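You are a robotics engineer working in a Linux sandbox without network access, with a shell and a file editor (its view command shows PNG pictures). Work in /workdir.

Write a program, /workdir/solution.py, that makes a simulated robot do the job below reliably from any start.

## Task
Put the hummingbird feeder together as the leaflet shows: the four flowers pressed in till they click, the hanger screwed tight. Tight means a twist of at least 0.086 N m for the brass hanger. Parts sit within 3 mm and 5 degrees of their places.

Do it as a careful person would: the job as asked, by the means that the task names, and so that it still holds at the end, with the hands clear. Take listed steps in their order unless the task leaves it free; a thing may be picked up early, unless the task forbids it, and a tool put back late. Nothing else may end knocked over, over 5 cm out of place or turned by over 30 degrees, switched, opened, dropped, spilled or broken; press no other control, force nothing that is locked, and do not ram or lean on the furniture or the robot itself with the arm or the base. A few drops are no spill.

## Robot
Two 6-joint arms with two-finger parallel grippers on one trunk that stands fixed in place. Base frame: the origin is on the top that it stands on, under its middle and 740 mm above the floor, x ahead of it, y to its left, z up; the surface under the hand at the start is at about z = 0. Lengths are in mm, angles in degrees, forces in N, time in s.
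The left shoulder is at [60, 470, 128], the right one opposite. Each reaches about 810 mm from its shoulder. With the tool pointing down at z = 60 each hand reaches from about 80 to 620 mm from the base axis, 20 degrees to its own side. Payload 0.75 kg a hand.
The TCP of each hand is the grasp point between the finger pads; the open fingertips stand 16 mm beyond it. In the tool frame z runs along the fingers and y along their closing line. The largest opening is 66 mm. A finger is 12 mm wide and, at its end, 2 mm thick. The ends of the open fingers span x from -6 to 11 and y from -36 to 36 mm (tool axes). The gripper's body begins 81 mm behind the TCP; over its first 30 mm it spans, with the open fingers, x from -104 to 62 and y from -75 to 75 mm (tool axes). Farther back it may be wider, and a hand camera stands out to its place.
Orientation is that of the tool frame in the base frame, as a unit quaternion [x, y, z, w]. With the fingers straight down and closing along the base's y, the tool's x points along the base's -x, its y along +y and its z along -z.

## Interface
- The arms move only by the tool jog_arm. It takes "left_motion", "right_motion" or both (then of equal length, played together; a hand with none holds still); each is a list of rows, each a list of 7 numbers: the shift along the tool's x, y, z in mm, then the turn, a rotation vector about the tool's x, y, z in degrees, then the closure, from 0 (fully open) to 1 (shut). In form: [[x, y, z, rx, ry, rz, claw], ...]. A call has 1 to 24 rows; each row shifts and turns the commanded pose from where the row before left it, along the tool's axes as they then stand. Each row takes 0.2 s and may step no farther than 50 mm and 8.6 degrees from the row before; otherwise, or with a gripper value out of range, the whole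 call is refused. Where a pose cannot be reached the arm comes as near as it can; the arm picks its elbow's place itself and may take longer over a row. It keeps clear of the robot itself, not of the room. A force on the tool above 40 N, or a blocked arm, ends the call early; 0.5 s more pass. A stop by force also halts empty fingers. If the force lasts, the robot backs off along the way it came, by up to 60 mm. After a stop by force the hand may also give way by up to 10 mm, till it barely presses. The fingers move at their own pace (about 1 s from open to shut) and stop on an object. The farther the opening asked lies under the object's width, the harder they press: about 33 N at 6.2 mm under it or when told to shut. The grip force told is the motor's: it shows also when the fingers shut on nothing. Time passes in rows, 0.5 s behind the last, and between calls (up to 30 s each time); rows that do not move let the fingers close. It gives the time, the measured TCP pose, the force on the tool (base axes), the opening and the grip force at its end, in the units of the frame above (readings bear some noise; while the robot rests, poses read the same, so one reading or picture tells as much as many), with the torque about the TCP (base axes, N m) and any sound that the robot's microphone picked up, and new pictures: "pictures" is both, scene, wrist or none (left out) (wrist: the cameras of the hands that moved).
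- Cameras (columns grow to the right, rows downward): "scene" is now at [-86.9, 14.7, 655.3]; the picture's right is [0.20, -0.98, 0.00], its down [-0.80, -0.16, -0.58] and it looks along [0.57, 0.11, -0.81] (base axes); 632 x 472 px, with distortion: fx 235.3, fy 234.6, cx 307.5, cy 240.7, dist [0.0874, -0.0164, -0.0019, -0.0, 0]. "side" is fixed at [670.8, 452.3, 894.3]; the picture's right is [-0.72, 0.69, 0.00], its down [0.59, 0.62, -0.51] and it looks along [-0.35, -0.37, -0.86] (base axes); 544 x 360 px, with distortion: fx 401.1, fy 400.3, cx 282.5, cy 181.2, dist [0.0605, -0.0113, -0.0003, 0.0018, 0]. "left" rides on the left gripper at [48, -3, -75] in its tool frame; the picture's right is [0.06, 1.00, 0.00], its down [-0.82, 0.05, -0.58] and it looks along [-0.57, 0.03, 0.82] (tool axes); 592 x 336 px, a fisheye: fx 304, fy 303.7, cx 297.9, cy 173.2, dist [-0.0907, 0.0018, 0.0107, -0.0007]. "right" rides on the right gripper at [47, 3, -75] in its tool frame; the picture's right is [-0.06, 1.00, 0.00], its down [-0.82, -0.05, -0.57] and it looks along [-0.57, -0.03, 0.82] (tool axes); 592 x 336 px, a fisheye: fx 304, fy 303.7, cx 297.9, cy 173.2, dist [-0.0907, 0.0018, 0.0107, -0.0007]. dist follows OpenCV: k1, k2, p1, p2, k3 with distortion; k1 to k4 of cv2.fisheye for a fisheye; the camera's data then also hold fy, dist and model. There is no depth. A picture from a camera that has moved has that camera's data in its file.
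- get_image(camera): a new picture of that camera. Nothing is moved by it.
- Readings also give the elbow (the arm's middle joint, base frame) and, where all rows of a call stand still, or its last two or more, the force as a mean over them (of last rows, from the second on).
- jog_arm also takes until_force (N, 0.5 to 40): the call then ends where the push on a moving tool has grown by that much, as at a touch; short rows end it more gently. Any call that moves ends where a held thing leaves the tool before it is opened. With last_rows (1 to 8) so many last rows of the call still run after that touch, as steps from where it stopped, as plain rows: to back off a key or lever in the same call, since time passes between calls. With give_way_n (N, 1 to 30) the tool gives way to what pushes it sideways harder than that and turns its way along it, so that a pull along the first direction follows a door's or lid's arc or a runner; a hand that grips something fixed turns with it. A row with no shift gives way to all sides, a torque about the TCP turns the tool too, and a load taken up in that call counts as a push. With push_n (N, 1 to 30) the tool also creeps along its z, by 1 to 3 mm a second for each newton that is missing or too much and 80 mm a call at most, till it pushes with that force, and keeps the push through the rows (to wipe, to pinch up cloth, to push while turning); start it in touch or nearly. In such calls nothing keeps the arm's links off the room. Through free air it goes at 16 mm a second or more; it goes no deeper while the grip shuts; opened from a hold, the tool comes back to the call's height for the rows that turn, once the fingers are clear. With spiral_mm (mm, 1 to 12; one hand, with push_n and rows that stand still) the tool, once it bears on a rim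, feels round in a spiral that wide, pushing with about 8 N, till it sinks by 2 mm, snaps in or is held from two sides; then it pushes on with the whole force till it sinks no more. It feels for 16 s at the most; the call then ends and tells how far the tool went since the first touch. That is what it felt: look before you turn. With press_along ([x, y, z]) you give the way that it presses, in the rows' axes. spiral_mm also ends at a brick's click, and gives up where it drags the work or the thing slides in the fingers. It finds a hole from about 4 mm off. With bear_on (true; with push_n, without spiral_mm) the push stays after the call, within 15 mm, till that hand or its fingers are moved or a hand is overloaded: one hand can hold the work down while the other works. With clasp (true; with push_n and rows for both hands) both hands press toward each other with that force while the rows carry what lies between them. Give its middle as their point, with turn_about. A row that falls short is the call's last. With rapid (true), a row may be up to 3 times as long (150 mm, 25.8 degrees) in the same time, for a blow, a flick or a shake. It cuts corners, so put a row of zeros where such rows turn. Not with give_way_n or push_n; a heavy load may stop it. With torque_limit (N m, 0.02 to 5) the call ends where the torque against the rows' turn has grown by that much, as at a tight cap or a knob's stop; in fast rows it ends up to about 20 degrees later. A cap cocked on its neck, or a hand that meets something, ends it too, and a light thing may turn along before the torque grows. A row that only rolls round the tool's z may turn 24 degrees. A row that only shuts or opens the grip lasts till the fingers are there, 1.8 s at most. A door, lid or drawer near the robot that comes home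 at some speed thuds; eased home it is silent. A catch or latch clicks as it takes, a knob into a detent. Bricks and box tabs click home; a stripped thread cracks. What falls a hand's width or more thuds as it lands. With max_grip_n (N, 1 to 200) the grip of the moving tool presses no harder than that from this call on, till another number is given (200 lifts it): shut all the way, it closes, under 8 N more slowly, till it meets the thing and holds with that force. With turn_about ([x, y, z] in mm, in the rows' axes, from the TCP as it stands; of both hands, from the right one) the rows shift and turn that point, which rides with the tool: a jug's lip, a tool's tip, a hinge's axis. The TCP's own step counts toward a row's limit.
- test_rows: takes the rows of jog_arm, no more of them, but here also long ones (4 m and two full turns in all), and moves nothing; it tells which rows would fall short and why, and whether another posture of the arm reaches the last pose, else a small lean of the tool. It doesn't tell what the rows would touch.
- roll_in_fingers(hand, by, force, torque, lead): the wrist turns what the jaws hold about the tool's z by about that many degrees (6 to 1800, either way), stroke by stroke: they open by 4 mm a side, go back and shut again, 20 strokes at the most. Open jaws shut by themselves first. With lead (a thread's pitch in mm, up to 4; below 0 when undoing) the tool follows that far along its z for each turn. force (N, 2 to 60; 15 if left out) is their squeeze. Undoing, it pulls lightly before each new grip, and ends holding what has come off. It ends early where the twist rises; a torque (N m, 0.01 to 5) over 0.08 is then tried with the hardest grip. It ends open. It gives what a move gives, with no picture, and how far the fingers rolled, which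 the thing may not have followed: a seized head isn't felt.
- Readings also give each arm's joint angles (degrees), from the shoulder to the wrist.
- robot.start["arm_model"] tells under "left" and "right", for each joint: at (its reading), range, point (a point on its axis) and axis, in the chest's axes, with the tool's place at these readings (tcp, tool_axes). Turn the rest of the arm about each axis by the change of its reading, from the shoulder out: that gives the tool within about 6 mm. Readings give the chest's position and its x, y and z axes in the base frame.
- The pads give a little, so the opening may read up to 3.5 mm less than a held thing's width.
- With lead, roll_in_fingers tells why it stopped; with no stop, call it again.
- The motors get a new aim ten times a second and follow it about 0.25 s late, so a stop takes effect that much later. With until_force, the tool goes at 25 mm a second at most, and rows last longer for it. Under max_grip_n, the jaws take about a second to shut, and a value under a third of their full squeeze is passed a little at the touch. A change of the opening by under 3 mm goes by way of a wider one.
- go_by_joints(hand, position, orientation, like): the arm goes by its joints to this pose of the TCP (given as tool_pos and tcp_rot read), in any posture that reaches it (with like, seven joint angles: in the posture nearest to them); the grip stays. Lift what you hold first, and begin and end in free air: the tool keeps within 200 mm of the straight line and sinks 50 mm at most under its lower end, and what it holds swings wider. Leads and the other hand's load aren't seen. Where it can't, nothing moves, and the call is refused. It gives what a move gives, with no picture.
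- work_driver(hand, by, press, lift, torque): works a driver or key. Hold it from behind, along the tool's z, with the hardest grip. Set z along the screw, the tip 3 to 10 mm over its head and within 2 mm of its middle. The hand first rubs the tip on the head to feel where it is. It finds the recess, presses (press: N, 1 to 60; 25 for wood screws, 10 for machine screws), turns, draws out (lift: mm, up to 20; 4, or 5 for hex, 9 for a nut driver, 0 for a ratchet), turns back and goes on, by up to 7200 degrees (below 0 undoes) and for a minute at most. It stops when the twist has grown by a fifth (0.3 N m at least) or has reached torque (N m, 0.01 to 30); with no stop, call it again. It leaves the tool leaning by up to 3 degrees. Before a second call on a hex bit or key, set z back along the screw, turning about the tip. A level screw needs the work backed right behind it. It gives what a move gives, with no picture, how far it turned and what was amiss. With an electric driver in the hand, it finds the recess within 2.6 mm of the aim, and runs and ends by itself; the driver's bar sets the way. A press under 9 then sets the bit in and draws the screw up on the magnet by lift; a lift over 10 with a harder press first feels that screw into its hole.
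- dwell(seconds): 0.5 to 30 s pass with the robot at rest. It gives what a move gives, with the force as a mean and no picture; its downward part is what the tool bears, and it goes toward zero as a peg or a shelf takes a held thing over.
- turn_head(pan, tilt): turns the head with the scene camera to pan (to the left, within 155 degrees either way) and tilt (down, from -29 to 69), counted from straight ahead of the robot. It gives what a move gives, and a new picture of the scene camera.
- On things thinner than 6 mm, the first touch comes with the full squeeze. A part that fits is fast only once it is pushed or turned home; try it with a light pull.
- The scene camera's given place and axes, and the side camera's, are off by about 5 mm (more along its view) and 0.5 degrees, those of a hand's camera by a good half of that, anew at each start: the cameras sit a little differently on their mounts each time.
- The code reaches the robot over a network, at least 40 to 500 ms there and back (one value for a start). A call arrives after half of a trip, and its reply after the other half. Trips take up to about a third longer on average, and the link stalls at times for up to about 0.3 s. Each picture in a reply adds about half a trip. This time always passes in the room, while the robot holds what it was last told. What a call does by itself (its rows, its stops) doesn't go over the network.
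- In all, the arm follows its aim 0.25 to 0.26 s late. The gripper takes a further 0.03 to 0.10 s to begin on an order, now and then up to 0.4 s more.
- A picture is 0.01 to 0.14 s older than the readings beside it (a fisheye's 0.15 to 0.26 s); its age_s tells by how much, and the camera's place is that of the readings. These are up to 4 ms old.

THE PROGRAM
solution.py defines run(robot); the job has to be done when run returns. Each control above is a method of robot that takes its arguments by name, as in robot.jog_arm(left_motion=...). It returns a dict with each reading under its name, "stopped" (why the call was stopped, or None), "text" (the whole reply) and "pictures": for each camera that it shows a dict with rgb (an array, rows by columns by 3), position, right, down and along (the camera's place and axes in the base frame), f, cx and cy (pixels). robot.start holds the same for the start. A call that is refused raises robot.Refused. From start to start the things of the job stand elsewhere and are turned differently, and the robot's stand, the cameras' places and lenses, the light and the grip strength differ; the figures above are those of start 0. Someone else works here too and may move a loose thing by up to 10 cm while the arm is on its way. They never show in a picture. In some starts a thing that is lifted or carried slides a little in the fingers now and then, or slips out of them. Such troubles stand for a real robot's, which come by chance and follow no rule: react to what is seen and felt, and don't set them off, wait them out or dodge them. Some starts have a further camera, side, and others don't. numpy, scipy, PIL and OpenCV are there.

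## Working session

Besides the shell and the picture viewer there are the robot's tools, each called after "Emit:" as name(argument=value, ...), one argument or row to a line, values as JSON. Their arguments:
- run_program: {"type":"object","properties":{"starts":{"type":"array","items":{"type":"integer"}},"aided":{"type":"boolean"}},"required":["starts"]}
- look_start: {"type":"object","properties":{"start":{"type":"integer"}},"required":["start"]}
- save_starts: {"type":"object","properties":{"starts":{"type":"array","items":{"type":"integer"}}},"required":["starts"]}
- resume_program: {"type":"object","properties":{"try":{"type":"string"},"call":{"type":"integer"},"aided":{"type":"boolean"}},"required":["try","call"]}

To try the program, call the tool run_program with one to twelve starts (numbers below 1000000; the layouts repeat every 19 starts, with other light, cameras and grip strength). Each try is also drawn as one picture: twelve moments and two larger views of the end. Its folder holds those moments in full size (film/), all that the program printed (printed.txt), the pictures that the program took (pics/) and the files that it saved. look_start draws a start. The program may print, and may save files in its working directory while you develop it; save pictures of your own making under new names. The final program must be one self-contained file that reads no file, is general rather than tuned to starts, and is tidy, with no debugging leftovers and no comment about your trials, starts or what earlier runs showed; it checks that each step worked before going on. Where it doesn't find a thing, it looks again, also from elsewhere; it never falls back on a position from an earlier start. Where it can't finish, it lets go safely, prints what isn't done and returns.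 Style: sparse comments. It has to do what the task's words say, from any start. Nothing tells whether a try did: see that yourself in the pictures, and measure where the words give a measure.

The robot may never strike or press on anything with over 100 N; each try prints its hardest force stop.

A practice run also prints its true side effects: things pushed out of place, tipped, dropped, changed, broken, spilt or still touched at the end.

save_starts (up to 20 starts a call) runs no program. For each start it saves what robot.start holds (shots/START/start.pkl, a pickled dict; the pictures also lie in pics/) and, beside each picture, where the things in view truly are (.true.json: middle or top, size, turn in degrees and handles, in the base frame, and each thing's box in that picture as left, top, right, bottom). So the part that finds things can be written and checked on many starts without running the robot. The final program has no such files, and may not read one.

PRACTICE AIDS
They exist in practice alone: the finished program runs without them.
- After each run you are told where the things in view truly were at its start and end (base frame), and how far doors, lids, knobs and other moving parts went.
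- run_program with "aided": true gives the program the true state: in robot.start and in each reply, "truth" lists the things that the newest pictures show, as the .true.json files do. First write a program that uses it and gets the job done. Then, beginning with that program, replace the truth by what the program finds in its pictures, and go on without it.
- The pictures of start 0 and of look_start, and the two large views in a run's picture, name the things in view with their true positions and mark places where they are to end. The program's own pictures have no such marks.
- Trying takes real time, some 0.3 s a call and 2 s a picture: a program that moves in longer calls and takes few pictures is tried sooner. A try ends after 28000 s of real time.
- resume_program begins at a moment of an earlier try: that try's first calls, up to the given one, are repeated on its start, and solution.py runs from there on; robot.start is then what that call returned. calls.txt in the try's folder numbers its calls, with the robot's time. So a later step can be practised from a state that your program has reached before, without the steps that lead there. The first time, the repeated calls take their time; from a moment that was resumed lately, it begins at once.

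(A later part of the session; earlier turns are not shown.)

View /workdir/runs/023_start3086/film.png

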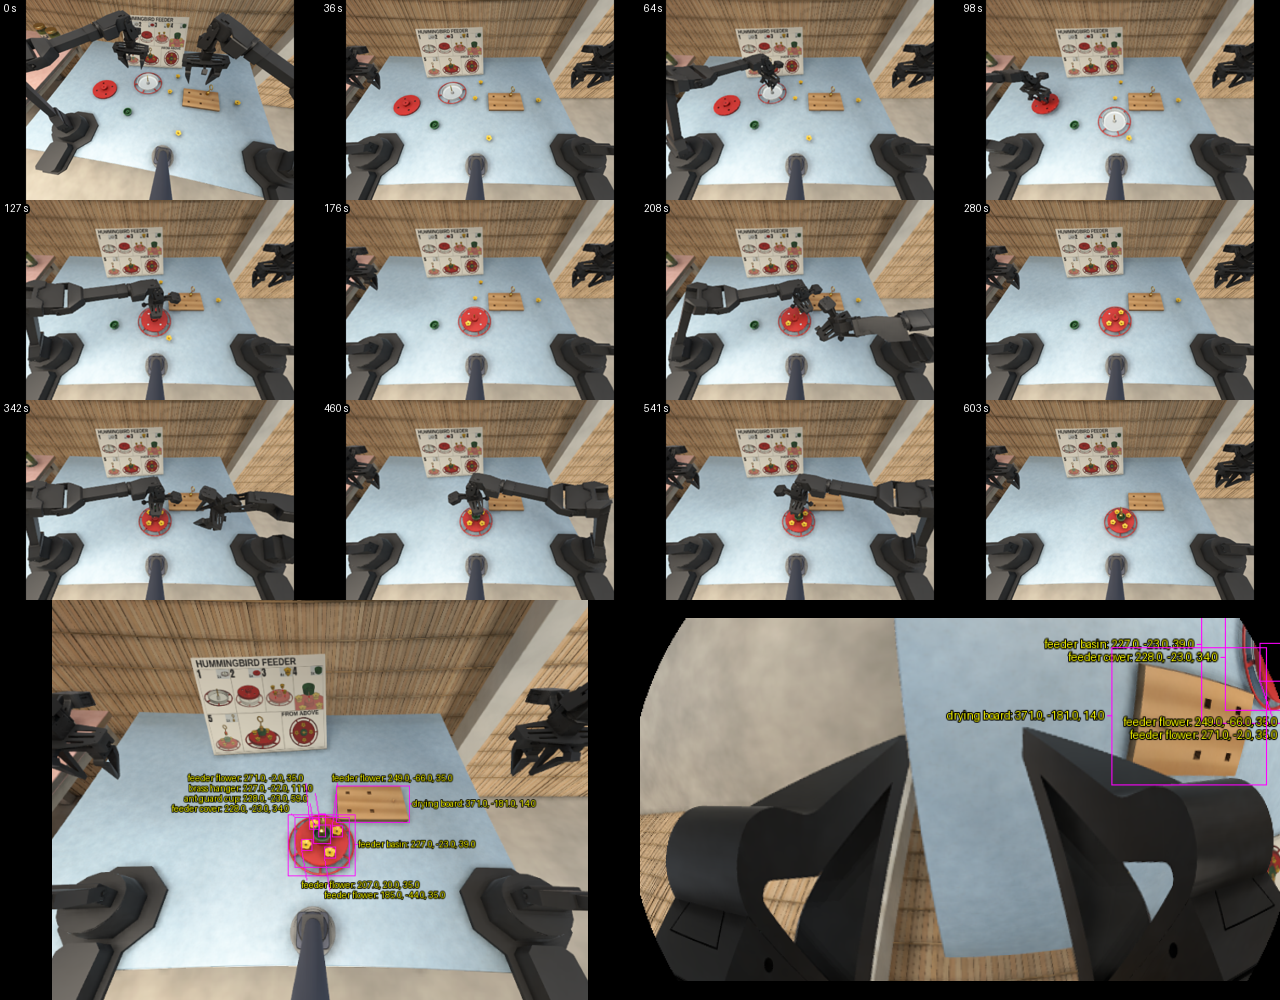

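```bash
cd /workdir && ls runs/023_start3086/pics | grep png | tail -n 62 | tr '\n' ' '; cat t40.py; echo; for s in 3087 3092; do ls runs/023_start$s/pics | grep scene.png | tr '\n' ' '; echo; done
```

```text
231_scene.png 233_right.png 235_right.png 237_right.png 240_right.png 244_right.png 245_left.png 247_right.png 248_left.png 252_right.png 253_left.png 255_right.png 256_left.png 261_right.png 262_left.png 266_scene.png 268_left.png 270_left.png 272_left.png 275_left.png 279_left.png 280_right.png 282_left.png 283_right.png 287_left.png 288_right.png 290_left.png 291_right.png 297_left.png 298_right.png 302_scene.png 304_right.png 306_right.png 308_right.png 312_right.png 317_scene.png 319_right.png 321_right.png 323_right.png 325_right.png 329_right.png 333_right.png 334_left.png 336_right.png 337_left.png 341_right.png 342_left.png 344_right.png 345_left.png 350_right.png 351_left.png 362_right.png 374_right.png 386_right.png 399_right.png 413_right.png 427_right.png 440_right.png 453_right.png 466_right.png 469_right.png 470_left.png import sys,glob,cv2,numpy as np
d=sys.argv[1]; ims=[]
for f in sys.argv[2:]:
    p=glob.glob(d+'/pics/'+f+'*.png')[0]; im=cv2.imread(p); im=cv2.resize(im,(592,int(im.shape[0]*592/im.shape[1])))
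    c=np.zeros((442,592,3),np.uint8); c[:im.shape[0]]=im[:442]; cv2.putText(c,p.split('/')[-1],(5,20),0,.6,(0,0,255),2); ims.append(c)
while len(ims)%3: ims.append(ims[0]*0)
cv2.imwrite('v/s.png',np.vstack([np.hstack(ims[i:i+3]) for i in range(0,len(ims),3)]))

000_scene.png 008_scene.png 029_scene.png 070_scene.png 112_scene.png 147_scene.png 192_scene.png 201_scene.png 235_scene.png 268_scene.png 289_scene.png 323_scene.png 
000_scene.png 008_scene.png 028_scene.png 067_scene.png 106_scene.png 140_scene.png 195_scene.png 231_scene.png 283_scene.png 317_scene.png 
```

View /workdir/runs/023_start3087/film.png

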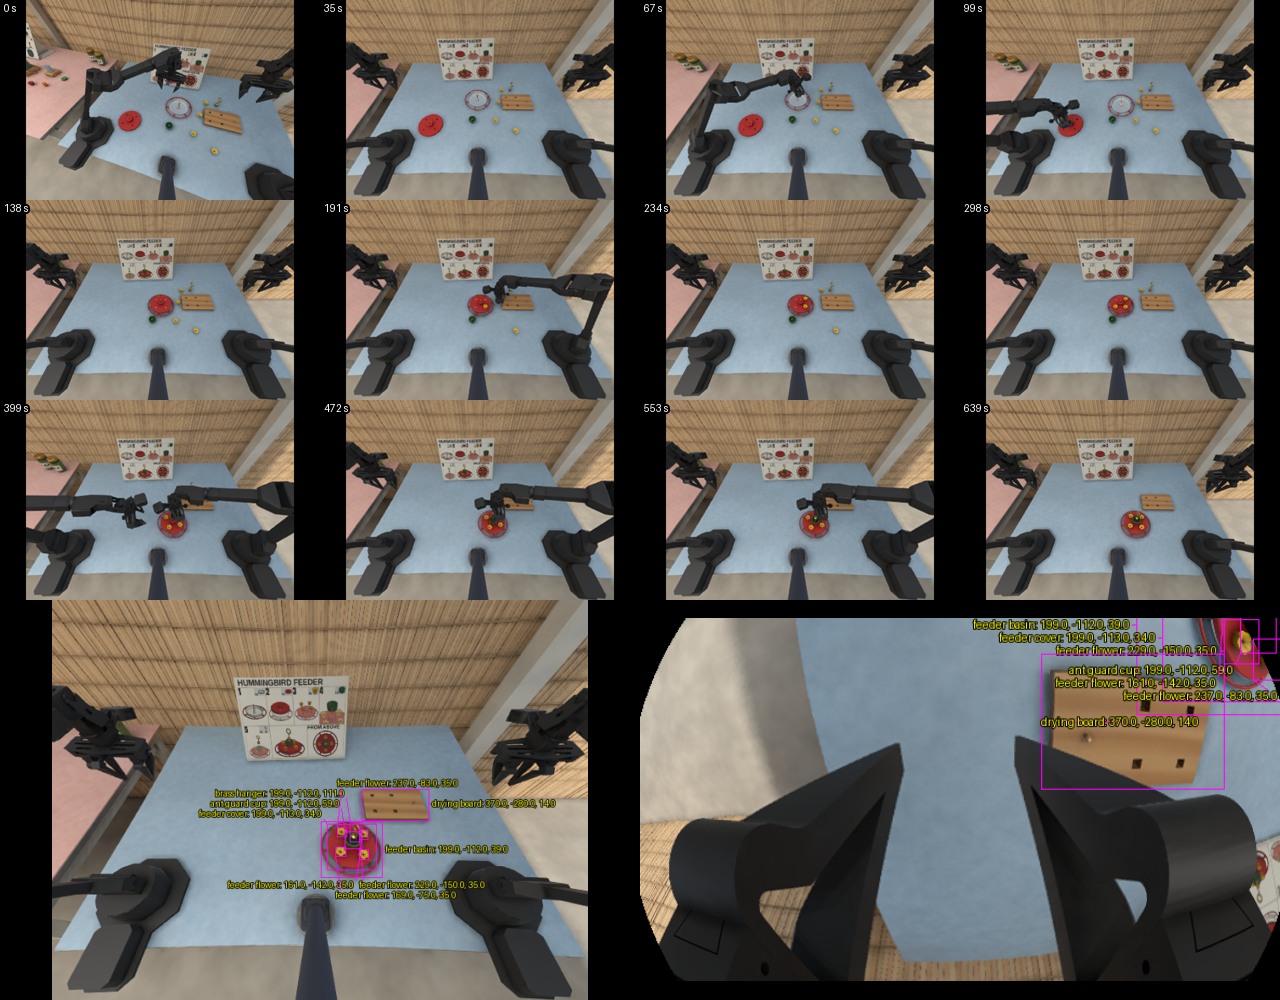

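View /workdir/runs/023_start3092/film.png

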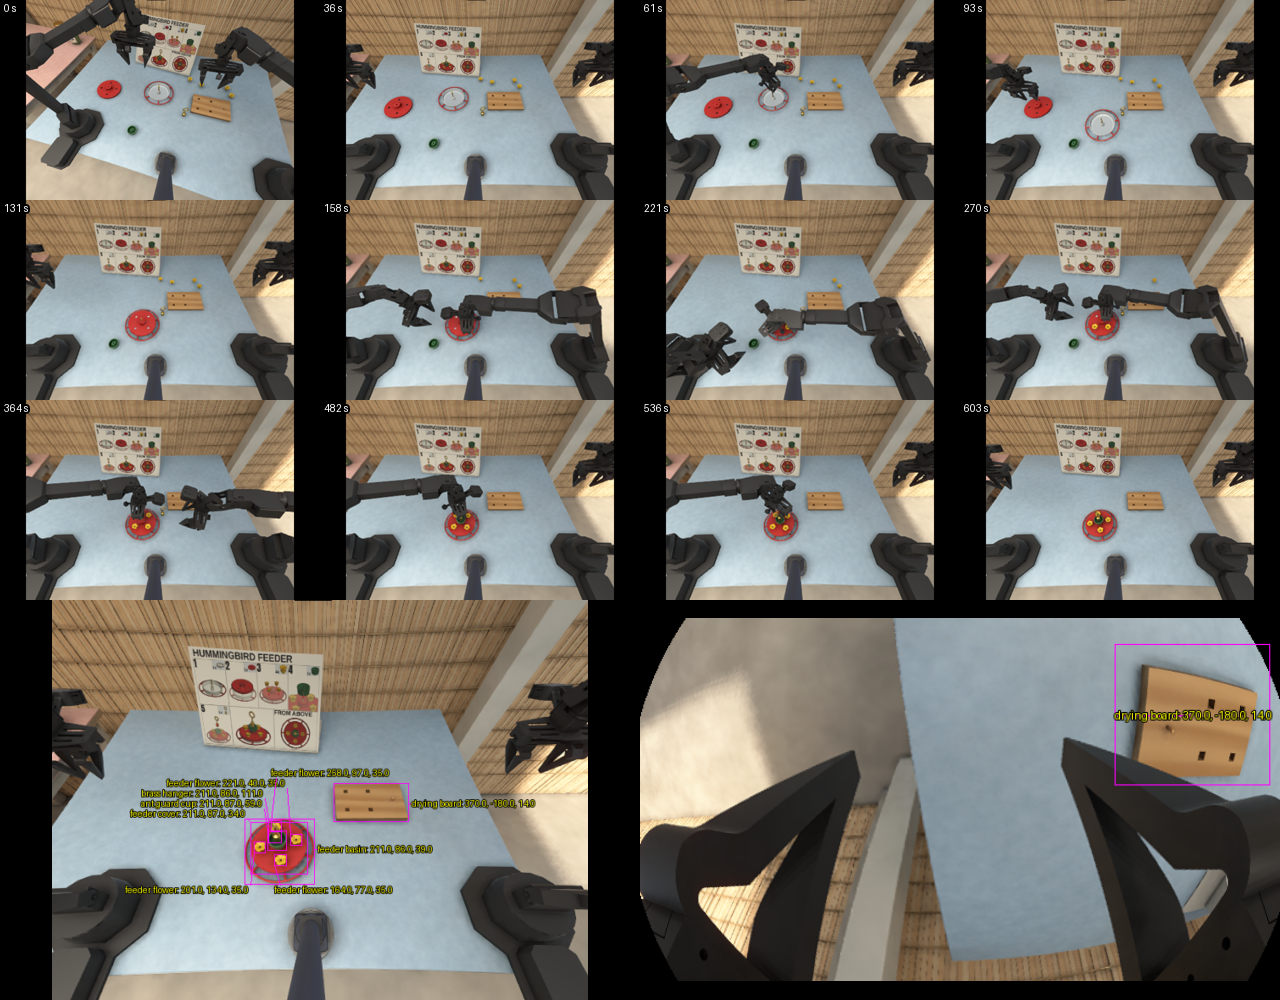

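```bash
cd /workdir && python t40.py runs/023_start3086 302_scene 308_right 312_right 317_scene 319_right 323_right 325_right 329_right 470_left
```

```text
(no output)
```

View /workdir/v/s.png

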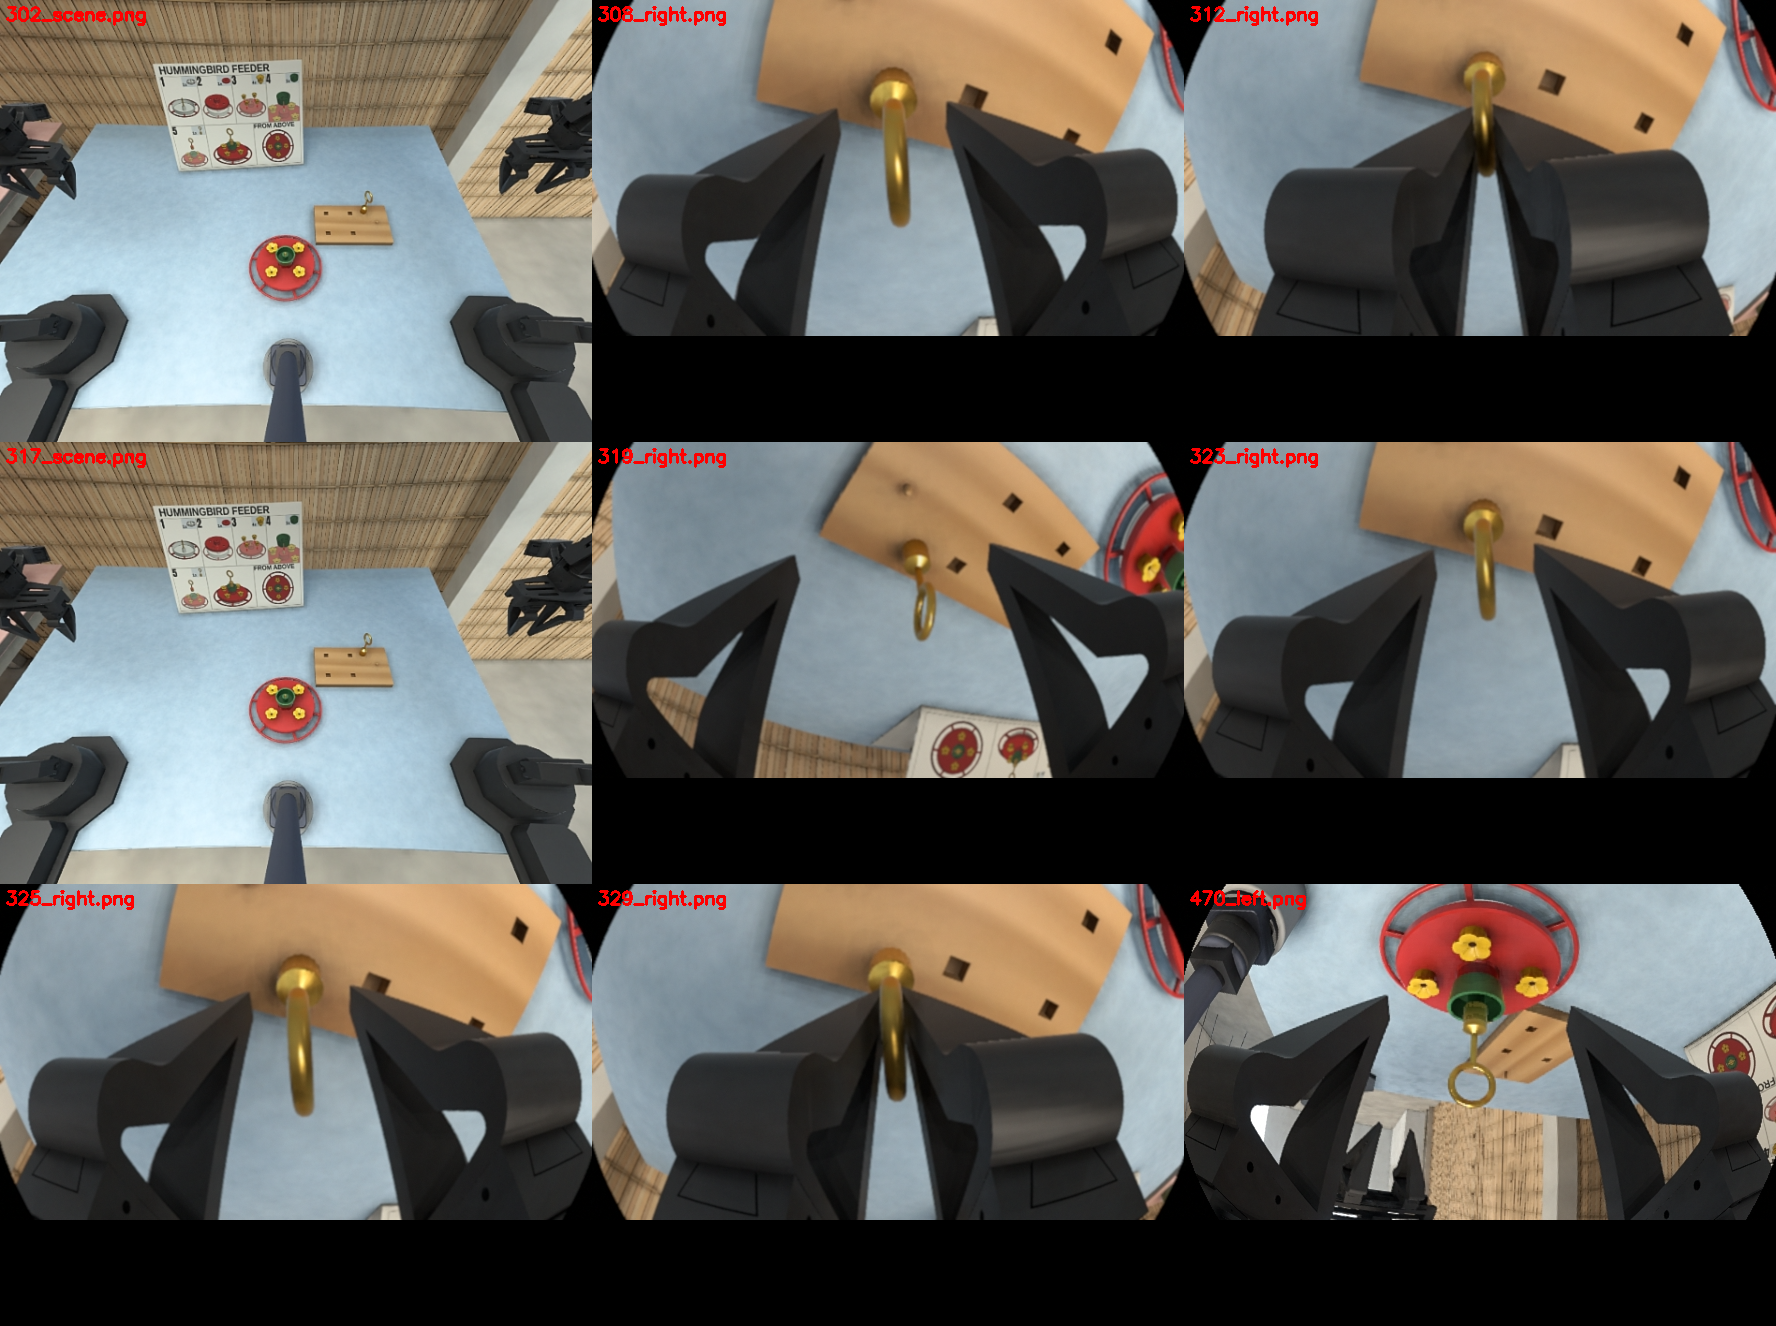

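```bash
cd /workdir; grep -n '#\|"""' solution.py | cut -c1-170; grep -n "open(\|print(\|import \|truth\|pickle" solution.py | cut -c1-150
```

```text
1:"""Assembles the hummingbird feeder: cover, four flowers, ant guard cup, brass hanger."""
17:    """A step did not go as planned; the job looks round again and replans."""
20:# ---------------------------------------------------------------- geometry
61:    """The smallest rotation that takes direction a to direction b."""
82:    """A rigid pose, or a batch of them."""
152:# ---------------------------------------------------------------- pictures
154:# Linear colour measures; the least of them falls off where a part of that colour ends.
172:    """A picture with its camera's pose, and a mask of the pixels that tell nothing."""
213:        """255 where the picture has that colour; brass counts as yellow."""
229:        """Each pixel's distance from the nearest border of that colour."""
257:        """How well the model's silhouette and the patch of its colour cover each other, from 0 to 1."""
263:        """The same view with these (shape, pose) pairs masked out."""
276:    """A part's model: convex pieces and tubes give its outline, rims are round edges within it.
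279:    Of a polished part only the top keeps its colour when seen from above."""
302:        """Edge points seen from the eye, about step radians apart, and their outward normals."""
339:    """Visible model edge points, their normals, and how many pixels off the picture has them (nan if nowhere)."""
368:    """A fitted pose, with the number and the share of the model's edge points that the pictures bear out."""
380:        """Its covariance about the part's middle; edges seen a little off tell most on distance and tilt."""
390:    """Moves the model from the guess onto the view's edges.
392:    Reach is in pixels and slack in mm; tilt, spin (about its axis) and yaw (about the vertical) are in degrees."""
426:    """The best fit from the likeliest of these guesses, each tried at level shifts up to that radius."""
446:# ---------------------------------------------------------------- parts
450:    """A way to pinch a part on its axis, with the closing line square to that axis."""
451:    height: float       # on the part's axis
452:    pinch: tuple        # where that point lies in the tool frame
455:    leans: tuple        # least and greatest angle between the tool and the part's axis
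457:    yaw: float = None   # of the hand against the part, where the part is not round there
464:    outline: list       # (radius, height) of discs that wrap it
465:    footprint: tuple    # radii between which it shows its colour from above
466:    marks: tuple        # heights at which it shows most of that colour
467:    period: float       # it looks the same when turned by this
469:    tilts: tuple = (0,)     # at which it can rest; it is only ever laid down at the first two
471:    mouth: float = 0    # its height above the table where it first meets the feeder
472:    seat: float = 0     # and where it ends
480:        """Its pose with its middle over that point of a surface."""
489:    place: int = None   # its number in the calibration
543:    """The fit of the basin or the cover, turned onto its spokes or ports if they show clearly somewhere else."""
561:    """The thing's fit near where it was; if that is poor, the best one within that radius."""
572:    """Poses of that tilt in which the part, at about that height, would show its colour toward the point."""
584:    """The (kind, fit) that best explains the colour seen toward that point, if any does.
586:    What has fallen may lean on other things in any way."""
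608:# ---------------------------------------------------------------- arms
610:# By joint, in degrees: how far friction lets it trail its aim, how far it sags at full stretch, how far it may misread.
618:# One finger in the tool frame, with y counted from its pad: the corners of its tip, then those of its root.
625:    """Fingers down with the camera facing the way of yaw; lean swings the tips that way too."""
643:    """Balls (x, y, z, radius) that outline the hand at these openings."""
652:    """Nominal kinematics of one arm, with all joints at zero when it points straight up."""
692:        """Joint angles for the pose; out of reach, those that point the stretched arm at it."""
706:        """A cost that grows toward the arm's limits and is infinite beyond."""
719:    """One arm. q is what its joints read, aim what they were told, and bias how far they truly lie from q."""
753:        """The outline of the hand and what it holds, in the tool frame."""
767:        """Runs the command through these joint angles, then lets some rows pass."""
788:        """Leads the joints along the path, ahead of their friction and sag."""
814:        """Turns only these joints, so that the others stay stuck where they are."""
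819:        """Shifts a point that rides with the hand sideways by the two light wrist joints, which stick least."""
835:        """The aim that makes the hand at q press straight down with that force."""
846:        """Also makes the command known again after a stop."""
860:        """Sets the camera's place on the hand by where it sees the open fingers."""
871:    """Learns both arms' joint biases from their views of big parts that stand on the table."""
879:        """Takes (arm, view, fit) triples of one moment; False if they contradict the earlier ones and are left out."""
901:        """Gives the worst view's squared misfit."""
923:# ---------------------------------------------------------------- the table
926:LEANING = 0.45   # the leaflet leans back by more than this
927:VIEWPOINTS = ((10, 0), (35, 0), (25, 40), (25, -40))   # lean and yaw of a hand that looks for a part
944:    """What stands where, and how the hands can move among it."""
950:        # The trunk and the arms' feet, as (x, y, radius, top).
960:        """What the next part goes on."""
967:        """Notes a thing's new pose; the parts of the feeder move as one."""
982:        """True for a flower in a port or the hanger on the rod, which have yet to be made fast."""
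995:        """Finds the table top, and takes wide stretches that are not plain table (the leaflet, the wall) as tall."""
1041:        """Points toward which the view shows a patch like that kind's, the clearest first."""
1057:        """The view without whatever might be taken for that thing or might hide it."""
1062:        """The view without the known things of those kinds' colour; the basin and the cover may lie on each other."""
1069:        """For each pose of this outline of balls: its gap to the table, then to each thing in the room."""
1104:        """Goes up, across and down; no higher than needed, so that what slips does not fall far."""
1130:        """Brings the hand's camera to look at the point, as nearly from that side as there is room."""
1145:        """The hand that is farther from the feeder leaves first."""
1156:    """Keeps the room up to date: the head camera gives leads, and a hand's camera follows them up."""
1238:        """Takes a thing's pose from (arm, view, fit) triples; True if they also served to calibrate the arms."""
1251:        """Each hand looks at its own fingers, then both look at the basin together from several sides."""
1268:# ---------------------------------------------------------------- planning
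1274:    """The hand, turned by R, that has the part at this pose in that grip."""
1283:    """Chooses the arm, the hold and, where no hold suits both ends, a place on the table to regrasp at."""
1294:        """By arm and hold: the cost of the easiest hand that has the thing at this pose, and that hand."""
1297:            # As a last resort the hand may be rolled about a lying part's axis.
1324:        """A few well spread places with room for the thing and a leaning hand."""
1335:        """Poses to let go of it in, each with the costs of putting it there and of taking it up again."""
1341:                    # A part that rests on its side also settles there when let go a little beyond level.
1347:        """Given the costs at the start: the arm, the hold, the next pose, its hand, and whether that is a seat."""
1371:        """The free place for the basin that both arms reach best, and how far it and the present one fall short."""
1380:# ---------------------------------------------------------------- the job
1387:    """The poses of a part and of the feeder's base from (view's number, view, part, fit), less each view's error."""
1408:    """How a part lies in the hand once the pads have centred it."""
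1430:        """Flowers that have clicked and not popped out again, less those counted as fitted."""
1454:        """While a click is lacking, the flowers count as loose in turn, the latest first, and are pushed again."""
1474:        """Looks round, then moves one thing: a part toward its seat, or the basin to where both arms reach it."""
1520:    # Taking and leaving
1534:        """Looks at the thing again, and gives the hand's pose for where it is now. Up close the fingers may hide it."""
1570:        """Sees how the thing lies in the fingers; it may have slid or swung."""
1589:        """Costs by arm and hold that leave only the one nearest to how the thing is held."""
1598:        """The pose near that hand which has the held thing at the target's point and along its axis."""
1602:            # The leaflet has the ports in line with the basin's spokes.
1626:        """Brings the hand into free air after a setback, still holding what it carries."""
1650:    # Putting together
1653:        """Brings these hands' cameras to look on from the side."""
1658:        """Both hands' cameras tell where the thing is against the feeder."""
1713:        """Lines the held part up over the mouth and dips it; after a miss it lifts and tries a little aside."""
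1729:        """Brings the held part a little above the mouth, onto the arc along which it will dip."""
1747:        """Counts the part as fitted once it is seen in its place. For a flower the click tells more than the eye."""
1763:        """Goes on with a part that is in the feeder: screws the hanger, or pushes a flower with the fingertips."""
1778:        """Half turns with regrips, pressing down so that the feeder does not turn along."""
1798:        """The feeder may slide while the hanger is turned; the hanger stays on its axis."""
1806:        """Turns the hanger about its own axis to the wrist's end; True once the twist shows that it is tight."""
2:import copy
3:from dataclasses import dataclass
5:import cv2
6:import numpy as np
7:from scipy import ndimage
8:from scipy.spatial import cKDTree
9:from scipy.spatial.transform import Rotation
841:    def open(self, width):
1451:        print('Not done: ' + ', '.join(undone) if undone else 'The feeder is put together.')
1459:            print('A click is lacking.')
1470:            print('Setback:', setback)
1558:        arm.open(0)
1621:        arm.open(max(arm.grip.opening, min(arm.width + 10, OPENING) * (arm.opening == 0)))
1760:        print(f'The {thing.kind.name} is in, seen {norm(off):.1f} mm from its place.')
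1785:            arm.open(50)
```

Emit:
run_program(
  starts=[3093,3094,3095,3096,3097,3098,3099,3100,3101,3102,3103,3104],
)

```text
start 3093: the program ran to its end; ended at 649 s after 425 calls; force stops 0; side effects: none; picture: runs/024_start3093/film.png
truly, at the start (base frame, mm): feeder basin middle [422.0, 172.0, 39.0], turned 172.0 degrees; feeder cover middle [256.0, 422.0, 14.0], turned 160.0 degrees; ant guard cup middle [160.0, 174.0, 11.0], turned -150.0 degrees; brass hanger middle [235.0, -156.0, 42.0], turned -8.0 degrees; feeder flower middle [555.0, -47.0, 11.0], turned 31.0 degrees; feeder flower middle [305.0, -54.0, 12.0], turned 5.0 degrees; feeder flower middle [442.0, -315.0, 12.0], turned 79.0 degrees; feeder flower middle [211.0, -212.0, 12.0], turned 140.0 degrees; drying board middle [466.0, -121.0, 14.0], turned -85.0 degrees; feeder leaflet middle [672.0, 231.0, 133.0], turned -91.0 degrees
truly, at the end (base frame, mm): feeder basin middle [236.0, -7.0, 39.0], turned 119.0 degrees; feeder cover middle [237.0, -6.0, 34.0], turned 91.0 degrees; ant guard cup middle [237.0, -6.0, 59.0], turned -130.0 degrees; brass hanger middle [236.0, -7.0, 111.0], turned 30.0 degrees; feeder flower middle [236.0, 42.0, 35.0], turned -90.0 degrees; feeder flower middle [238.0, -54.0, 35.0], turned -69.0 degrees; feeder flower middle [189.0, -8.0, 35.0], turned 107.0 degrees; feeder flower middle [285.0, -5.0, 35.0], turned 102.0 degrees; drying board middle [466.0, -121.0, 14.0], turned -85.0 degrees
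The cover is in, seen 1.1 mm from its place.
The flower is in, seen 1.4 mm from its place.
The flower is in, seen 1.7 mm from its place.
The flower is in, seen 0.8 mm from its place.
The flower is in, seen 0.6 mm from its place.
The ant guard cup is in, seen 0.6 mm from its place.
The hanger is in, seen 0.4 mm from its place.
The feeder is put together.

start 3094: the program ran to its end; ended at 785 s after 493 calls; force stops 0; side effects: none; picture: runs/024_start3094/film.png
truly, at the start (base frame, mm): feeder basin middle [270.0, 27.0, 39.0], turned -166.0 degrees; feeder cover middle [366.0, 266.0, 14.0], turned 25.0 degrees; ant guard cup middle [195.0, 350.0, 11.0], turned -38.0 degrees; brass hanger middle [204.0, -259.0, 7.0], turned 124.0 degrees; feeder flower middle [521.0, -314.0, 12.0], turned -24.0 degrees; feeder flower middle [114.0, -92.0, 12.0], turned -85.0 degrees; feeder flower middle [504.0, -111.0, 12.0], turned -17.0 degrees; feeder flower middle [383.0, -393.0, 12.0], turned -28.0 degrees; drying board middle [320.0, -230.0, 14.0], turned -90.0 degrees; feeder leaflet middle [666.0, 159.0, 133.0], turned -91.0 degrees
truly, at the end (base frame, mm): feeder basin middle [248.0, -13.0, 39.0], turned 159.0 degrees; feeder cover middle [249.0, -14.0, 34.0], turned 37.0 degrees; ant guard cup middle [249.0, -13.0, 59.0], turned -92.0 degrees; brass hanger middle [248.0, -13.0, 111.0], turned -154.0 degrees; feeder flower middle [220.0, 25.0, 35.0], turned 60.0 degrees; feeder flower middle [210.0, -43.0, 35.0], turned -89.0 degrees; feeder flower middle [287.0, 15.0, 35.0], turned 13.0 degrees; feeder flower middle [278.0, -52.0, 35.0], turned 34.0 degrees; drying board middle [320.0, -230.0, 14.0], turned -90.0 degrees
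Setback: the left arm stopped: stopped in row 8 (left hand): the held thing left the tool; the commanded pose is now the measured one
The cover is in, seen 0.7 mm from its place.
The flower is in, seen 1.0 mm from its place.
The flower is in, seen 0.9 mm from its place.
The flower is in, seen 1.0 mm from its place.
The flower is in, seen 0.4 mm from its place.
The ant guard cup is in, seen 0.6 mm from its place.
The hanger is in, seen 0.5 mm from its place.
The feeder is put together.

start 3095: the program ran to its end; ended at 755 s after 404 calls; force stops 0; side effects: none; picture: runs/024_start3095/film.png
truly, at the start (base frame, mm): feeder basin middle [362.0, 161.0, 39.0], turned -167.0 degrees; feeder cover middle [296.0, 410.0, 14.0], turned -29.0 degrees; ant guard cup middle [108.0, 98.0, 11.0], turned -137.0 degrees; brass hanger middle [222.0, -244.0, 42.0], turned -62.0 degrees; feeder flower middle [429.0, -167.0, 12.0], turned 6.0 degrees; feeder flower middle [487.0, -356.0, 12.0], turned 152.0 degrees; feeder flower middle [297.0, -4.0, 12.0], turned 53.0 degrees; feeder flower middle [129.0, -28.0, 12.0], turned -161.0 degrees; drying board middle [320.0, -230.0, 14.0], turned -90.0 degrees; feeder leaflet middle [643.0, 196.0, 133.0], turned -86.0 degrees
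truly, at the end (base frame, mm): feeder basin middle [252.0, -15.0, 39.0], turned 174.0 degrees; feeder cover middle [252.0, -15.0, 34.0], turned -66.0 degrees; ant guard cup middle [251.0, -14.0, 59.0], turned 171.0 degrees; brass hanger middle [252.0, -15.0, 111.0], turned -153.0 degrees; feeder flower middle [208.0, -34.0, 35.0], turned 60.0 degrees; feeder flower middle [296.0, 5.0, 35.0], turned -170.0 degrees; feeder flower middle [272.0, -58.0, 35.0], turned 56.0 degrees; feeder flower middle [233.0, 29.0, 35.0], turned 125.0 degrees; drying board middle [320.0, -230.0, 14.0], turned -90.0 degrees
The cover is in, seen 0.9 mm from its place.
The flower is in, seen 0.9 mm from its place.
The flower is in, seen 1.3 mm from its place.
The flower is in, seen 0.8 mm from its place.
The flower is in, seen 0.5 mm from its place.
The ant guard cup is in, seen 0.6 mm from its place.
The hanger is in, seen 0.7 mm from its place.
The feeder is put together.

start 3096: the program ran to its end; ended at 645 s after 435 calls; force stops 0; side effects: none; picture: runs/024_start3096/film.png
truly, at the start (base frame, mm): feeder basin middle [269.0, -67.0, 39.0], turned 87.0 degrees; feeder cover middle [311.0, 308.0, 14.0], turned 20.0 degrees; ant guard cup middle [34.0, 245.0, 11.0], turned 120.0 degrees; brass hanger middle [86.0, -261.0, 42.0], turned -109.0 degrees; feeder flower middle [290.0, -525.0, 12.0], turned 124.0 degrees; feeder flower middle [364.0, -371.0, 12.0], turned -20.0 degrees; feeder flower middle [127.0, -329.0, 12.0], turned 104.0 degrees; feeder flower middle [420.0, -307.0, 12.0], turned -126.0 degrees; drying board middle [220.0, -330.0, 14.0], turned -90.0 degrees; canning jar middle [570.0, 800.0, 59.0], turned -101.0 degrees
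truly, at the end (base frame, mm): feeder basin middle [203.0, -105.0, 39.0], turned 85.0 degrees; feeder cover middle [203.0, -106.0, 34.0], turned -96.0 degrees; ant guard cup middle [203.0, -106.0, 59.0], turned 117.0 degrees; brass hanger middle [203.0, -105.0, 111.0], turned -154.0 degrees; feeder flower middle [251.0, -111.0, 35.0], turned 159.0 degrees; feeder flower middle [156.0, -101.0, 35.0], turned 27.0 degrees; feeder flower middle [208.0, -58.0, 35.0], turned 131.0 degrees; feeder flower middle [199.0, -153.0, 35.0], turned 46.0 degrees; drying board middle [220.0, -330.0, 14.0], turned -90.0 degrees
Setback: the cover has left the fingers
Setback: the left arm stopped: stopped in row 1 (left hand): the held thing left the tool; the commanded pose is now the measured one
Setback: the cover is not where it was
The cover is in, seen 0.7 mm from its place.
Setback: the right arm stopped: out of reach
The flower is in, seen 0.9 mm from its place.
The flower is in, seen 1.1 mm from its place.
The flower is in, seen 0.5 mm from its place.
The flower is in, seen 0.7 mm from its place.
Setback: no clear way for the left arm
The ant guard cup is in, seen 0.6 mm from its place.
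The hanger is in, seen 0.2 mm from its place.
The feeder is put together.

start 3097: the program ran to its end; ended at 656 s after 445 calls; force stops 0; side effects: none; picture: runs/024_start3097/film.png
truly, at the start (base frame, mm): feeder basin middle [440.0, 10.0, 39.0], turned 91.0 degrees; feeder cover middle [533.0, 336.0, 14.0], turned -132.0 degrees; ant guard cup middle [230.0, 251.0, 11.0], turned 48.0 degrees; brass hanger middle [263.0, -154.0, 42.0], turned -116.0 degrees; feeder flower middle [495.0, -237.0, 12.0], turned -26.0 degrees; feeder flower middle [479.0, -129.0, 12.0], turned 141.0 degrees; feeder flower middle [270.0, 10.0, 12.0], turned -39.0 degrees; feeder flower middle [238.0, -267.0, 12.0], turned 150.0 degrees; drying board middle [370.0, -280.0, 14.0], turned -90.0 degrees; feeder leaflet middle [651.0, -5.0, 133.0], turned -90.0 degrees
truly, at the end (base frame, mm): feeder basin middle [225.0, -15.0, 39.0], turned 45.0 degrees; feeder cover middle [224.0, -16.0, 34.0], turned 104.0 degrees; ant guard cup middle [225.0, -16.0, 59.0], turned -14.0 degrees; brass hanger middle [225.0, -15.0, 111.0], turned -148.0 degrees; feeder flower middle [271.0, -5.0, 35.0], turned -84.0 degrees; feeder flower middle [236.0, -63.0, 35.0], turned 104.0 degrees; feeder flower middle [213.0, 31.0, 35.0], turned -67.0 degrees; feeder flower middle [178.0, -27.0, 35.0], turned 165.0 degrees; drying board middle [370.0, -280.0, 14.0], turned -90.0 degrees
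The cover is in, seen 0.6 mm from its place.
The flower is in, seen 1.2 mm from its place.
The flower is in, seen 0.8 mm from its place.
The flower is in, seen 0.3 mm from its place.
The flower is in, seen 0.9 mm from its place.
The ant guard cup is in, seen 1.1 mm from its place.
The hanger is in, seen 0.6 mm from its place.
The feeder is put together.

start 3098: the program ran to its end; ended at 697 s after 448 calls; force stops 0; side effects: none; picture: runs/024_start3098/film.png
truly, at the start (base frame, mm): feeder basin middle [351.0, 80.0, 39.0], turned -38.0 degrees; feeder cover middle [306.0, 442.0, 14.0], turned -125.0 degrees; ant guard cup middle [132.0, 141.0, 11.0], turned 136.0 degrees; brass hanger middle [245.0, -99.0, 42.0], turned -54.0 degrees; feeder flower middle [479.0, -273.0, 12.0], turned 165.0 degrees; feeder flower middle [534.0, -28.0, 12.0], turned -167.0 degrees; feeder flower middle [241.0, -183.0, 12.0], turned -17.0 degrees; feeder flower middle [499.0, -217.0, 12.0], turned 159.0 degrees; drying board middle [370.0, -180.0, 14.0], turned -90.0 degrees; feeder leaflet middle [641.0, 309.0, 133.0], turned -86.0 degrees
truly, at the end (base frame, mm): feeder basin middle [205.0, 9.0, 39.0], turned -73.0 degrees; feeder cover middle [205.0, 9.0, 34.0], turned -103.0 degrees; ant guard cup middle [205.0, 9.0, 59.0], turned 134.0 degrees; brass hanger middle [205.0, 9.0, 111.0], turned -148.0 degrees; feeder flower middle [215.0, 56.0, 35.0], turned -169.0 degrees; feeder flower middle [194.0, -38.0, 35.0], turned 164.0 degrees; feeder flower middle [252.0, -2.0, 35.0], turned -54.0 degrees; feeder flower middle [158.0, 19.0, 35.0], turned 121.0 degrees; drying board middle [370.0, -180.0, 14.0], turned -90.0 degrees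; feeder leaflet middle [641.0, 309.0, 133.0], turned -86.0 degrees
Setback: the basin is not where it was
Setback: the left arm stopped: stopped in row 8 (left hand): the held thing left the tool; the commanded pose is now the measured one
The cover is in, seen 1.0 mm from its place.
The flower is in, seen 0.4 mm from its place.
The flower is in, seen 0.7 mm from its place.
The flower is in, seen 1.1 mm from its place.
The flower is in, seen 1.5 mm from its place.
The ant guard cup is in, seen 0.5 mm from its place.
The hanger is in, seen 1.1 mm from its place.
The feeder is put together.

start 3099: the program ran to its end; ended at 689 s after 466 calls; force stops 0; side effects: none; picture: runs/024_start3099/film.png
truly, at the start (base frame, mm): feeder basin middle [402.0, 85.0, 39.0], turned -21.0 degrees; feeder cover middle [413.0, 483.0, 14.0], turned 17.0 degrees; ant guard cup middle [376.0, 285.0, 11.0], turned -107.0 degrees; brass hanger middle [400.0, -278.0, 58.0], turned 50.0 degrees; feeder flower middle [248.0, -258.0, 12.0], turned -168.0 degrees; feeder flower middle [496.0, -118.0, 12.0], turned 142.0 degrees; feeder flower middle [253.0, -342.0, 12.0], turned 149.0 degrees; feeder flower middle [211.0, -93.0, 12.0], turned 151.0 degrees; drying board middle [370.0, -180.0, 14.0], turned -90.0 degrees; feeder leaflet middle [675.0, 286.0, 133.0], turned -93.0 degrees
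truly, at the end (base frame, mm): feeder basin middle [218.0, 1.0, 39.0], turned -74.0 degrees; feeder cover middle [217.0, 1.0, 34.0], turned -42.0 degrees; ant guard cup middle [217.0, 1.0, 59.0], turned -171.0 degrees; brass hanger middle [218.0, 1.0, 111.0], turned 32.0 degrees; feeder flower middle [249.0, 37.0, 35.0], turned -58.0 degrees; feeder flower middle [253.0, -31.0, 35.0], turned -148.0 degrees; feeder flower middle [182.0, 33.0, 35.0], turned -136.0 degrees; feeder flower middle [185.0, -34.0, 35.0], turned 133.0 degrees; drying board middle [370.0, -180.0, 14.0], turned -90.0 degrees; feeder leaflet middle [675.0, 286.0, 133.0], turned -93.0 degrees
Setback: the basin is not to be seen
The cover is in, seen 0.4 mm from its place.
The flower is in, seen 0.7 mm from its place.
The flower is in, seen 0.6 mm from its place.
The flower is in, seen 0.7 mm from its place.
The flower is in, seen 0.7 mm from its place.
The ant guard cup is in, seen 0.3 mm from its place.
The hanger is in, seen 0.7 mm from its place.
The feeder is put together.

start 3100: the program ran to its end; ended at 592 s after 424 calls; force stops 0; side effects: none; picture: runs/024_start3100/film.png
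truly, at the start (base frame, mm): feeder basin middle [412.0, 108.0, 39.0], turned 106.0 degrees; feeder cover middle [366.0, 336.0, 14.0], turned -11.0 degrees; ant guard cup middle [229.0, 131.0, 11.0], turned -50.0 degrees; brass hanger middle [492.0, -130.0, 58.0], turned -130.0 degrees; feeder flower middle [176.0, -215.0, 12.0], turned -58.0 degrees; feeder flower middle [481.0, -51.0, 12.0], turned 12.0 degrees; feeder flower middle [196.0, 10.0, 12.0], turned 7.0 degrees; feeder flower middle [249.0, 30.0, 12.0], turned -80.0 degrees; drying board middle [429.0, -213.0, 14.0], turned -112.0 degrees; feeder leaflet middle [679.0, 279.0, 133.0], turned -86.0 degrees
truly, at the end (base frame, mm): feeder basin middle [217.0, -49.0, 39.0], turned 72.0 degrees; feeder cover middle [217.0, -48.0, 34.0], turned -47.0 degrees; ant guard cup middle [217.0, -49.0, 59.0], turned -61.0 degrees; brass hanger middle [217.0, -49.0, 111.0], turned -149.0 degrees; feeder flower middle [249.0, -84.0, 35.0], turned -41.0 degrees; feeder flower middle [184.0, -13.0, 35.0], turned -73.0 degrees; feeder flower middle [252.0, -16.0, 35.0], turned -42.0 degrees; feeder flower middle [181.0, -81.0, 35.0], turned -113.0 degrees; drying board middle [429.0, -213.0, 14.0], turned -112.0 degrees; feeder leaflet middle [679.0, 279.0, 133.0], turned -86.0 degrees
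The cover is in, seen 0.3 mm from its place.
The flower is in, seen 1.0 mm from its place.
The flower is in, seen 1.2 mm from its place.
The flower is in, seen 1.0 mm from its place.
The flower is in, seen 1.0 mm from its place.
The ant guard cup is in, seen 1.2 mm from its place.
The hanger is in, seen 0.9 mm from its place.
The feeder is put together.

start 3101: the program ran to its end; ended at 857 s after 495 calls; force stops 0; side effects: none; picture: runs/024_start3101/film.png
truly, at the start (base frame, mm): feeder basin middle [379.0, 40.0, 39.0], turned -40.0 degrees; feeder cover middle [366.0, 303.0, 14.0], turned -106.0 degrees; ant guard cup middle [195.0, 213.0, 11.0], turned -179.0 degrees; brass hanger middle [321.0, -431.0, 7.0], turned -8.0 degrees; feeder flower middle [200.0, -162.0, 12.0], turned 3.0 degrees; feeder flower middle [488.0, -372.0, 12.0], turned -152.0 degrees; feeder flower middle [174.0, -216.0, 12.0], turned -8.0 degrees; feeder flower middle [458.0, -152.0, 12.0], turned 34.0 degrees; drying board middle [351.0, -271.0, 14.0], turned -89.0 degrees; feeder leaflet middle [709.0, 126.0, 133.0], turned -89.0 degrees
truly, at the end (base frame, mm): feeder basin middle [234.0, -22.0, 39.0], turned -82.0 degrees; feeder cover middle [235.0, -22.0, 34.0], turned -172.0 degrees; ant guard cup middle [235.0, -22.0, 59.0], turned 112.0 degrees; brass hanger middle [234.0, -22.0, 111.0], turned -4.0 degrees; feeder flower middle [187.0, -29.0, 35.0], turned -16.0 degrees; feeder flower middle [228.0, 26.0, 35.0], turned -94.0 degrees; feeder flower middle [282.0, -15.0, 35.0], turned 99.0 degrees; feeder flower middle [241.0, -70.0, 35.0], turned 57.0 degrees; drying board middle [351.0, -271.0, 14.0], turned -89.0 degrees
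Setback: the cover has left the fingers
Setback: the left arm stopped: stopped in row 1 (left hand): the held thing left the tool; the commanded pose is now the measured one
The cover is in, seen 0.6 mm from its place.
The flower is in, seen 1.0 mm from its place.
Setback: the flower is not where it was
The flower is in, seen 0.8 mm from its place.
The flower is in, seen 0.5 mm from its place.
The flower is in, seen 0.9 mm from its place.
The ant guard cup is in, seen 1.3 mm from its place.
The hanger is in, seen 0.4 mm from its place.
The feeder is put together.

start 3102: the program ran to its end; ended at 630 s after 428 calls; force stops 0; side effects: none; picture: runs/024_start3102/film.png
truly, at the start (base frame, mm): feeder basin middle [372.0, 87.0, 39.0], turned 138.0 degrees; feeder cover middle [456.0, 388.0, 14.0], turned -61.0 degrees; ant guard cup middle [256.0, 344.0, 11.0], turned 160.0 degrees; brass hanger middle [382.0, -141.0, 58.0], turned 88.0 degrees; feeder flower middle [460.0, -356.0, 12.0], turned -163.0 degrees; feeder flower middle [238.0, -177.0, 12.0], turned 126.0 degrees; feeder flower middle [503.0, -161.0, 12.0], turned 90.0 degrees; feeder flower middle [499.0, -267.0, 12.0], turned -137.0 degrees; drying board middle [352.0, -197.0, 14.0], turned -95.0 degrees; feeder leaflet middle [692.0, 228.0, 133.0], turned -94.0 degrees
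truly, at the end (base frame, mm): feeder basin middle [228.0, 13.0, 39.0], turned 115.0 degrees; feeder cover middle [228.0, 14.0, 34.0], turned -123.0 degrees; ant guard cup middle [228.0, 14.0, 59.0], turned 108.0 degrees; brass hanger middle [228.0, 13.0, 111.0], turned 42.0 degrees; feeder flower middle [188.0, 40.0, 35.0], turned -67.0 degrees; feeder flower middle [255.0, 54.0, 35.0], turned 43.0 degrees; feeder flower middle [202.0, -26.0, 35.0], turned 149.0 degrees; feeder flower middle [268.0, -13.0, 35.0], turned -65.0 degrees; drying board middle [352.0, -197.0, 14.0], turned -95.0 degrees
The cover is in, seen 0.8 mm from its place.
The flower is in, seen 1.3 mm from its place.
The flower is in, seen 0.5 mm from its place.
The flower is in, seen 0.6 mm from its place.
The flower is in, seen 0.2 mm from its place.
The ant guard cup is in, seen 0.8 mm from its place.
The hanger is in, seen 0.7 mm from its place.
The feeder is put together.

start 3103: the program ran to its end; ended at 1242 s after 596 calls; force stops 0; side effects: none; picture: runs/024_start3103/film.png
truly, at the start (base frame, mm): feeder basin middle [402.0, -95.0, 39.0], turned 88.0 degrees; feeder cover middle [380.0, 143.0, 14.0], turned 132.0 degrees; ant guard cup middle [154.0, 179.0, 11.0], turned 168.0 degrees; brass hanger middle [209.0, -300.0, 42.0], turned 160.0 degrees; feeder flower middle [211.0, -140.0, 12.0], turned 142.0 degrees; feeder flower middle [481.0, -364.0, 12.0], turned -77.0 degrees; feeder flower middle [262.0, -198.0, 12.0], turned -69.0 degrees; feeder flower middle [428.0, -288.0, 12.0], turned -46.0 degrees; drying board middle [320.0, -330.0, 14.0], turned -90.0 degrees; feeder leaflet middle [618.0, -67.0, 133.0], turned -92.0 degrees
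truly, at the end (base frame, mm): feeder basin middle [223.0, 16.0, 39.0], turned 121.0 degrees; feeder cover middle [223.0, 17.0, 34.0], turned 91.0 degrees; ant guard cup middle [222.0, 15.0, 59.0], turned -159.0 degrees; brass hanger middle [248.0, 21.0, 39.0], turned -173.0 degrees; feeder flower middle [224.0, -31.0, 35.0], turned 136.0 degrees; feeder flower middle [222.0, 65.0, 35.0], turned 41.0 degrees; feeder flower middle [271.0, 17.0, 35.0], turned 106.0 degrees; feeder flower middle [175.0, 16.0, 35.0], turned -7.0 degrees; drying board middle [320.0, -330.0, 14.0], turned -90.0 degrees
The cover is in, seen 1.2 mm from its place.
The flower is in, seen 1.6 mm from its place.
Setback: the flower is not where it was
The flower is in, seen 1.4 mm from its place.
The flower is in, seen 0.7 mm from its place.
The flower is in, seen 1.4 mm from its place.
The ant guard cup is in, seen 0.6 mm from its place.
Setback: the right arm stopped: stopped in row 14 (right hand): the held thing left the tool; the commanded pose is now the measured one
Setback: no hanger is within reach
Setback: no hanger is to be seen
Setback: no hanger is to be seen
Setback: the hanger is not where it was
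Setback: the hanger is not where it was
Setback: the hanger has left the fingers
Setback: the left arm stopped: stopped in row 1 (left hand): the held thing left the tool; the commanded pose is now the measured one
Setback: no hanger is within reach
Setback: the left arm stopped: stopped in row 8 (left hand): the held thing left the tool; the commanded pose is now the measured one
Setback: no hanger is within reach
Setback: no hanger is to be seen
Setback: no hanger is to be seen
Not done: hanger

start 3104: the program ran to its end; ended at 725 s after 399 calls; force stops 0; side effects: none; picture: runs/024_start3104/film.png
truly, at the start (base frame, mm): feeder basin middle [218.0, 49.0, 39.0], turned -102.0 degrees; feeder cover middle [316.0, 280.0, 14.0], turned -101.0 degrees; ant guard cup middle [143.0, 259.0, 11.0], turned 160.0 degrees; brass hanger middle [237.0, -204.0, 58.0], turned 92.0 degrees; feeder flower middle [547.0, -119.0, 12.0], turned 24.0 degrees; feeder flower middle [409.0, -61.0, 12.0], turned 84.0 degrees; feeder flower middle [240.0, -125.0, 12.0], turned 91.0 degrees; feeder flower middle [384.0, 0.0, 12.0], turned 168.0 degrees; feeder leaflet middle [584.0, 268.0, 133.0], turned -86.0 degrees; drying board middle [283.0, -272.0, 14.0], turned -90.0 degrees
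truly, at the end (base frame, mm): feeder basin middle [219.0, -12.0, 39.0], turned -118.0 degrees; feeder cover middle [219.0, -13.0, 34.0], turned -148.0 degrees; ant guard cup middle [218.0, -12.0, 59.0], turned 120.0 degrees; brass hanger middle [219.0, -12.0, 111.0], turned 34.0 degrees; feeder flower middle [260.0, 12.0, 35.0], turned 35.0 degrees; feeder flower middle [244.0, -54.0, 35.0], turned 107.0 degrees; feeder flower middle [178.0, -38.0, 35.0], turned 36.0 degrees; feeder flower middle [194.0, 28.0, 35.0], turned 126.0 degrees; drying board middle [283.0, -272.0, 14.0], turned -90.0 degrees; feeder leaflet middle [584.0, 268.0, 133.0], turned -86.0 degrees
The cover is in, seen 0.9 mm from its place.
The flower is in, seen 1.0 mm from its place.
The flower is in, seen 0.6 mm from its place.
The flower is in, seen 0.3 mm from its place.
The flower is in, seen 1.3 mm from its place.
The ant guard cup is in, seen 1.4 mm from its place.
The hanger is in, seen 0.6 mm from its place.
The feeder is put together.
```

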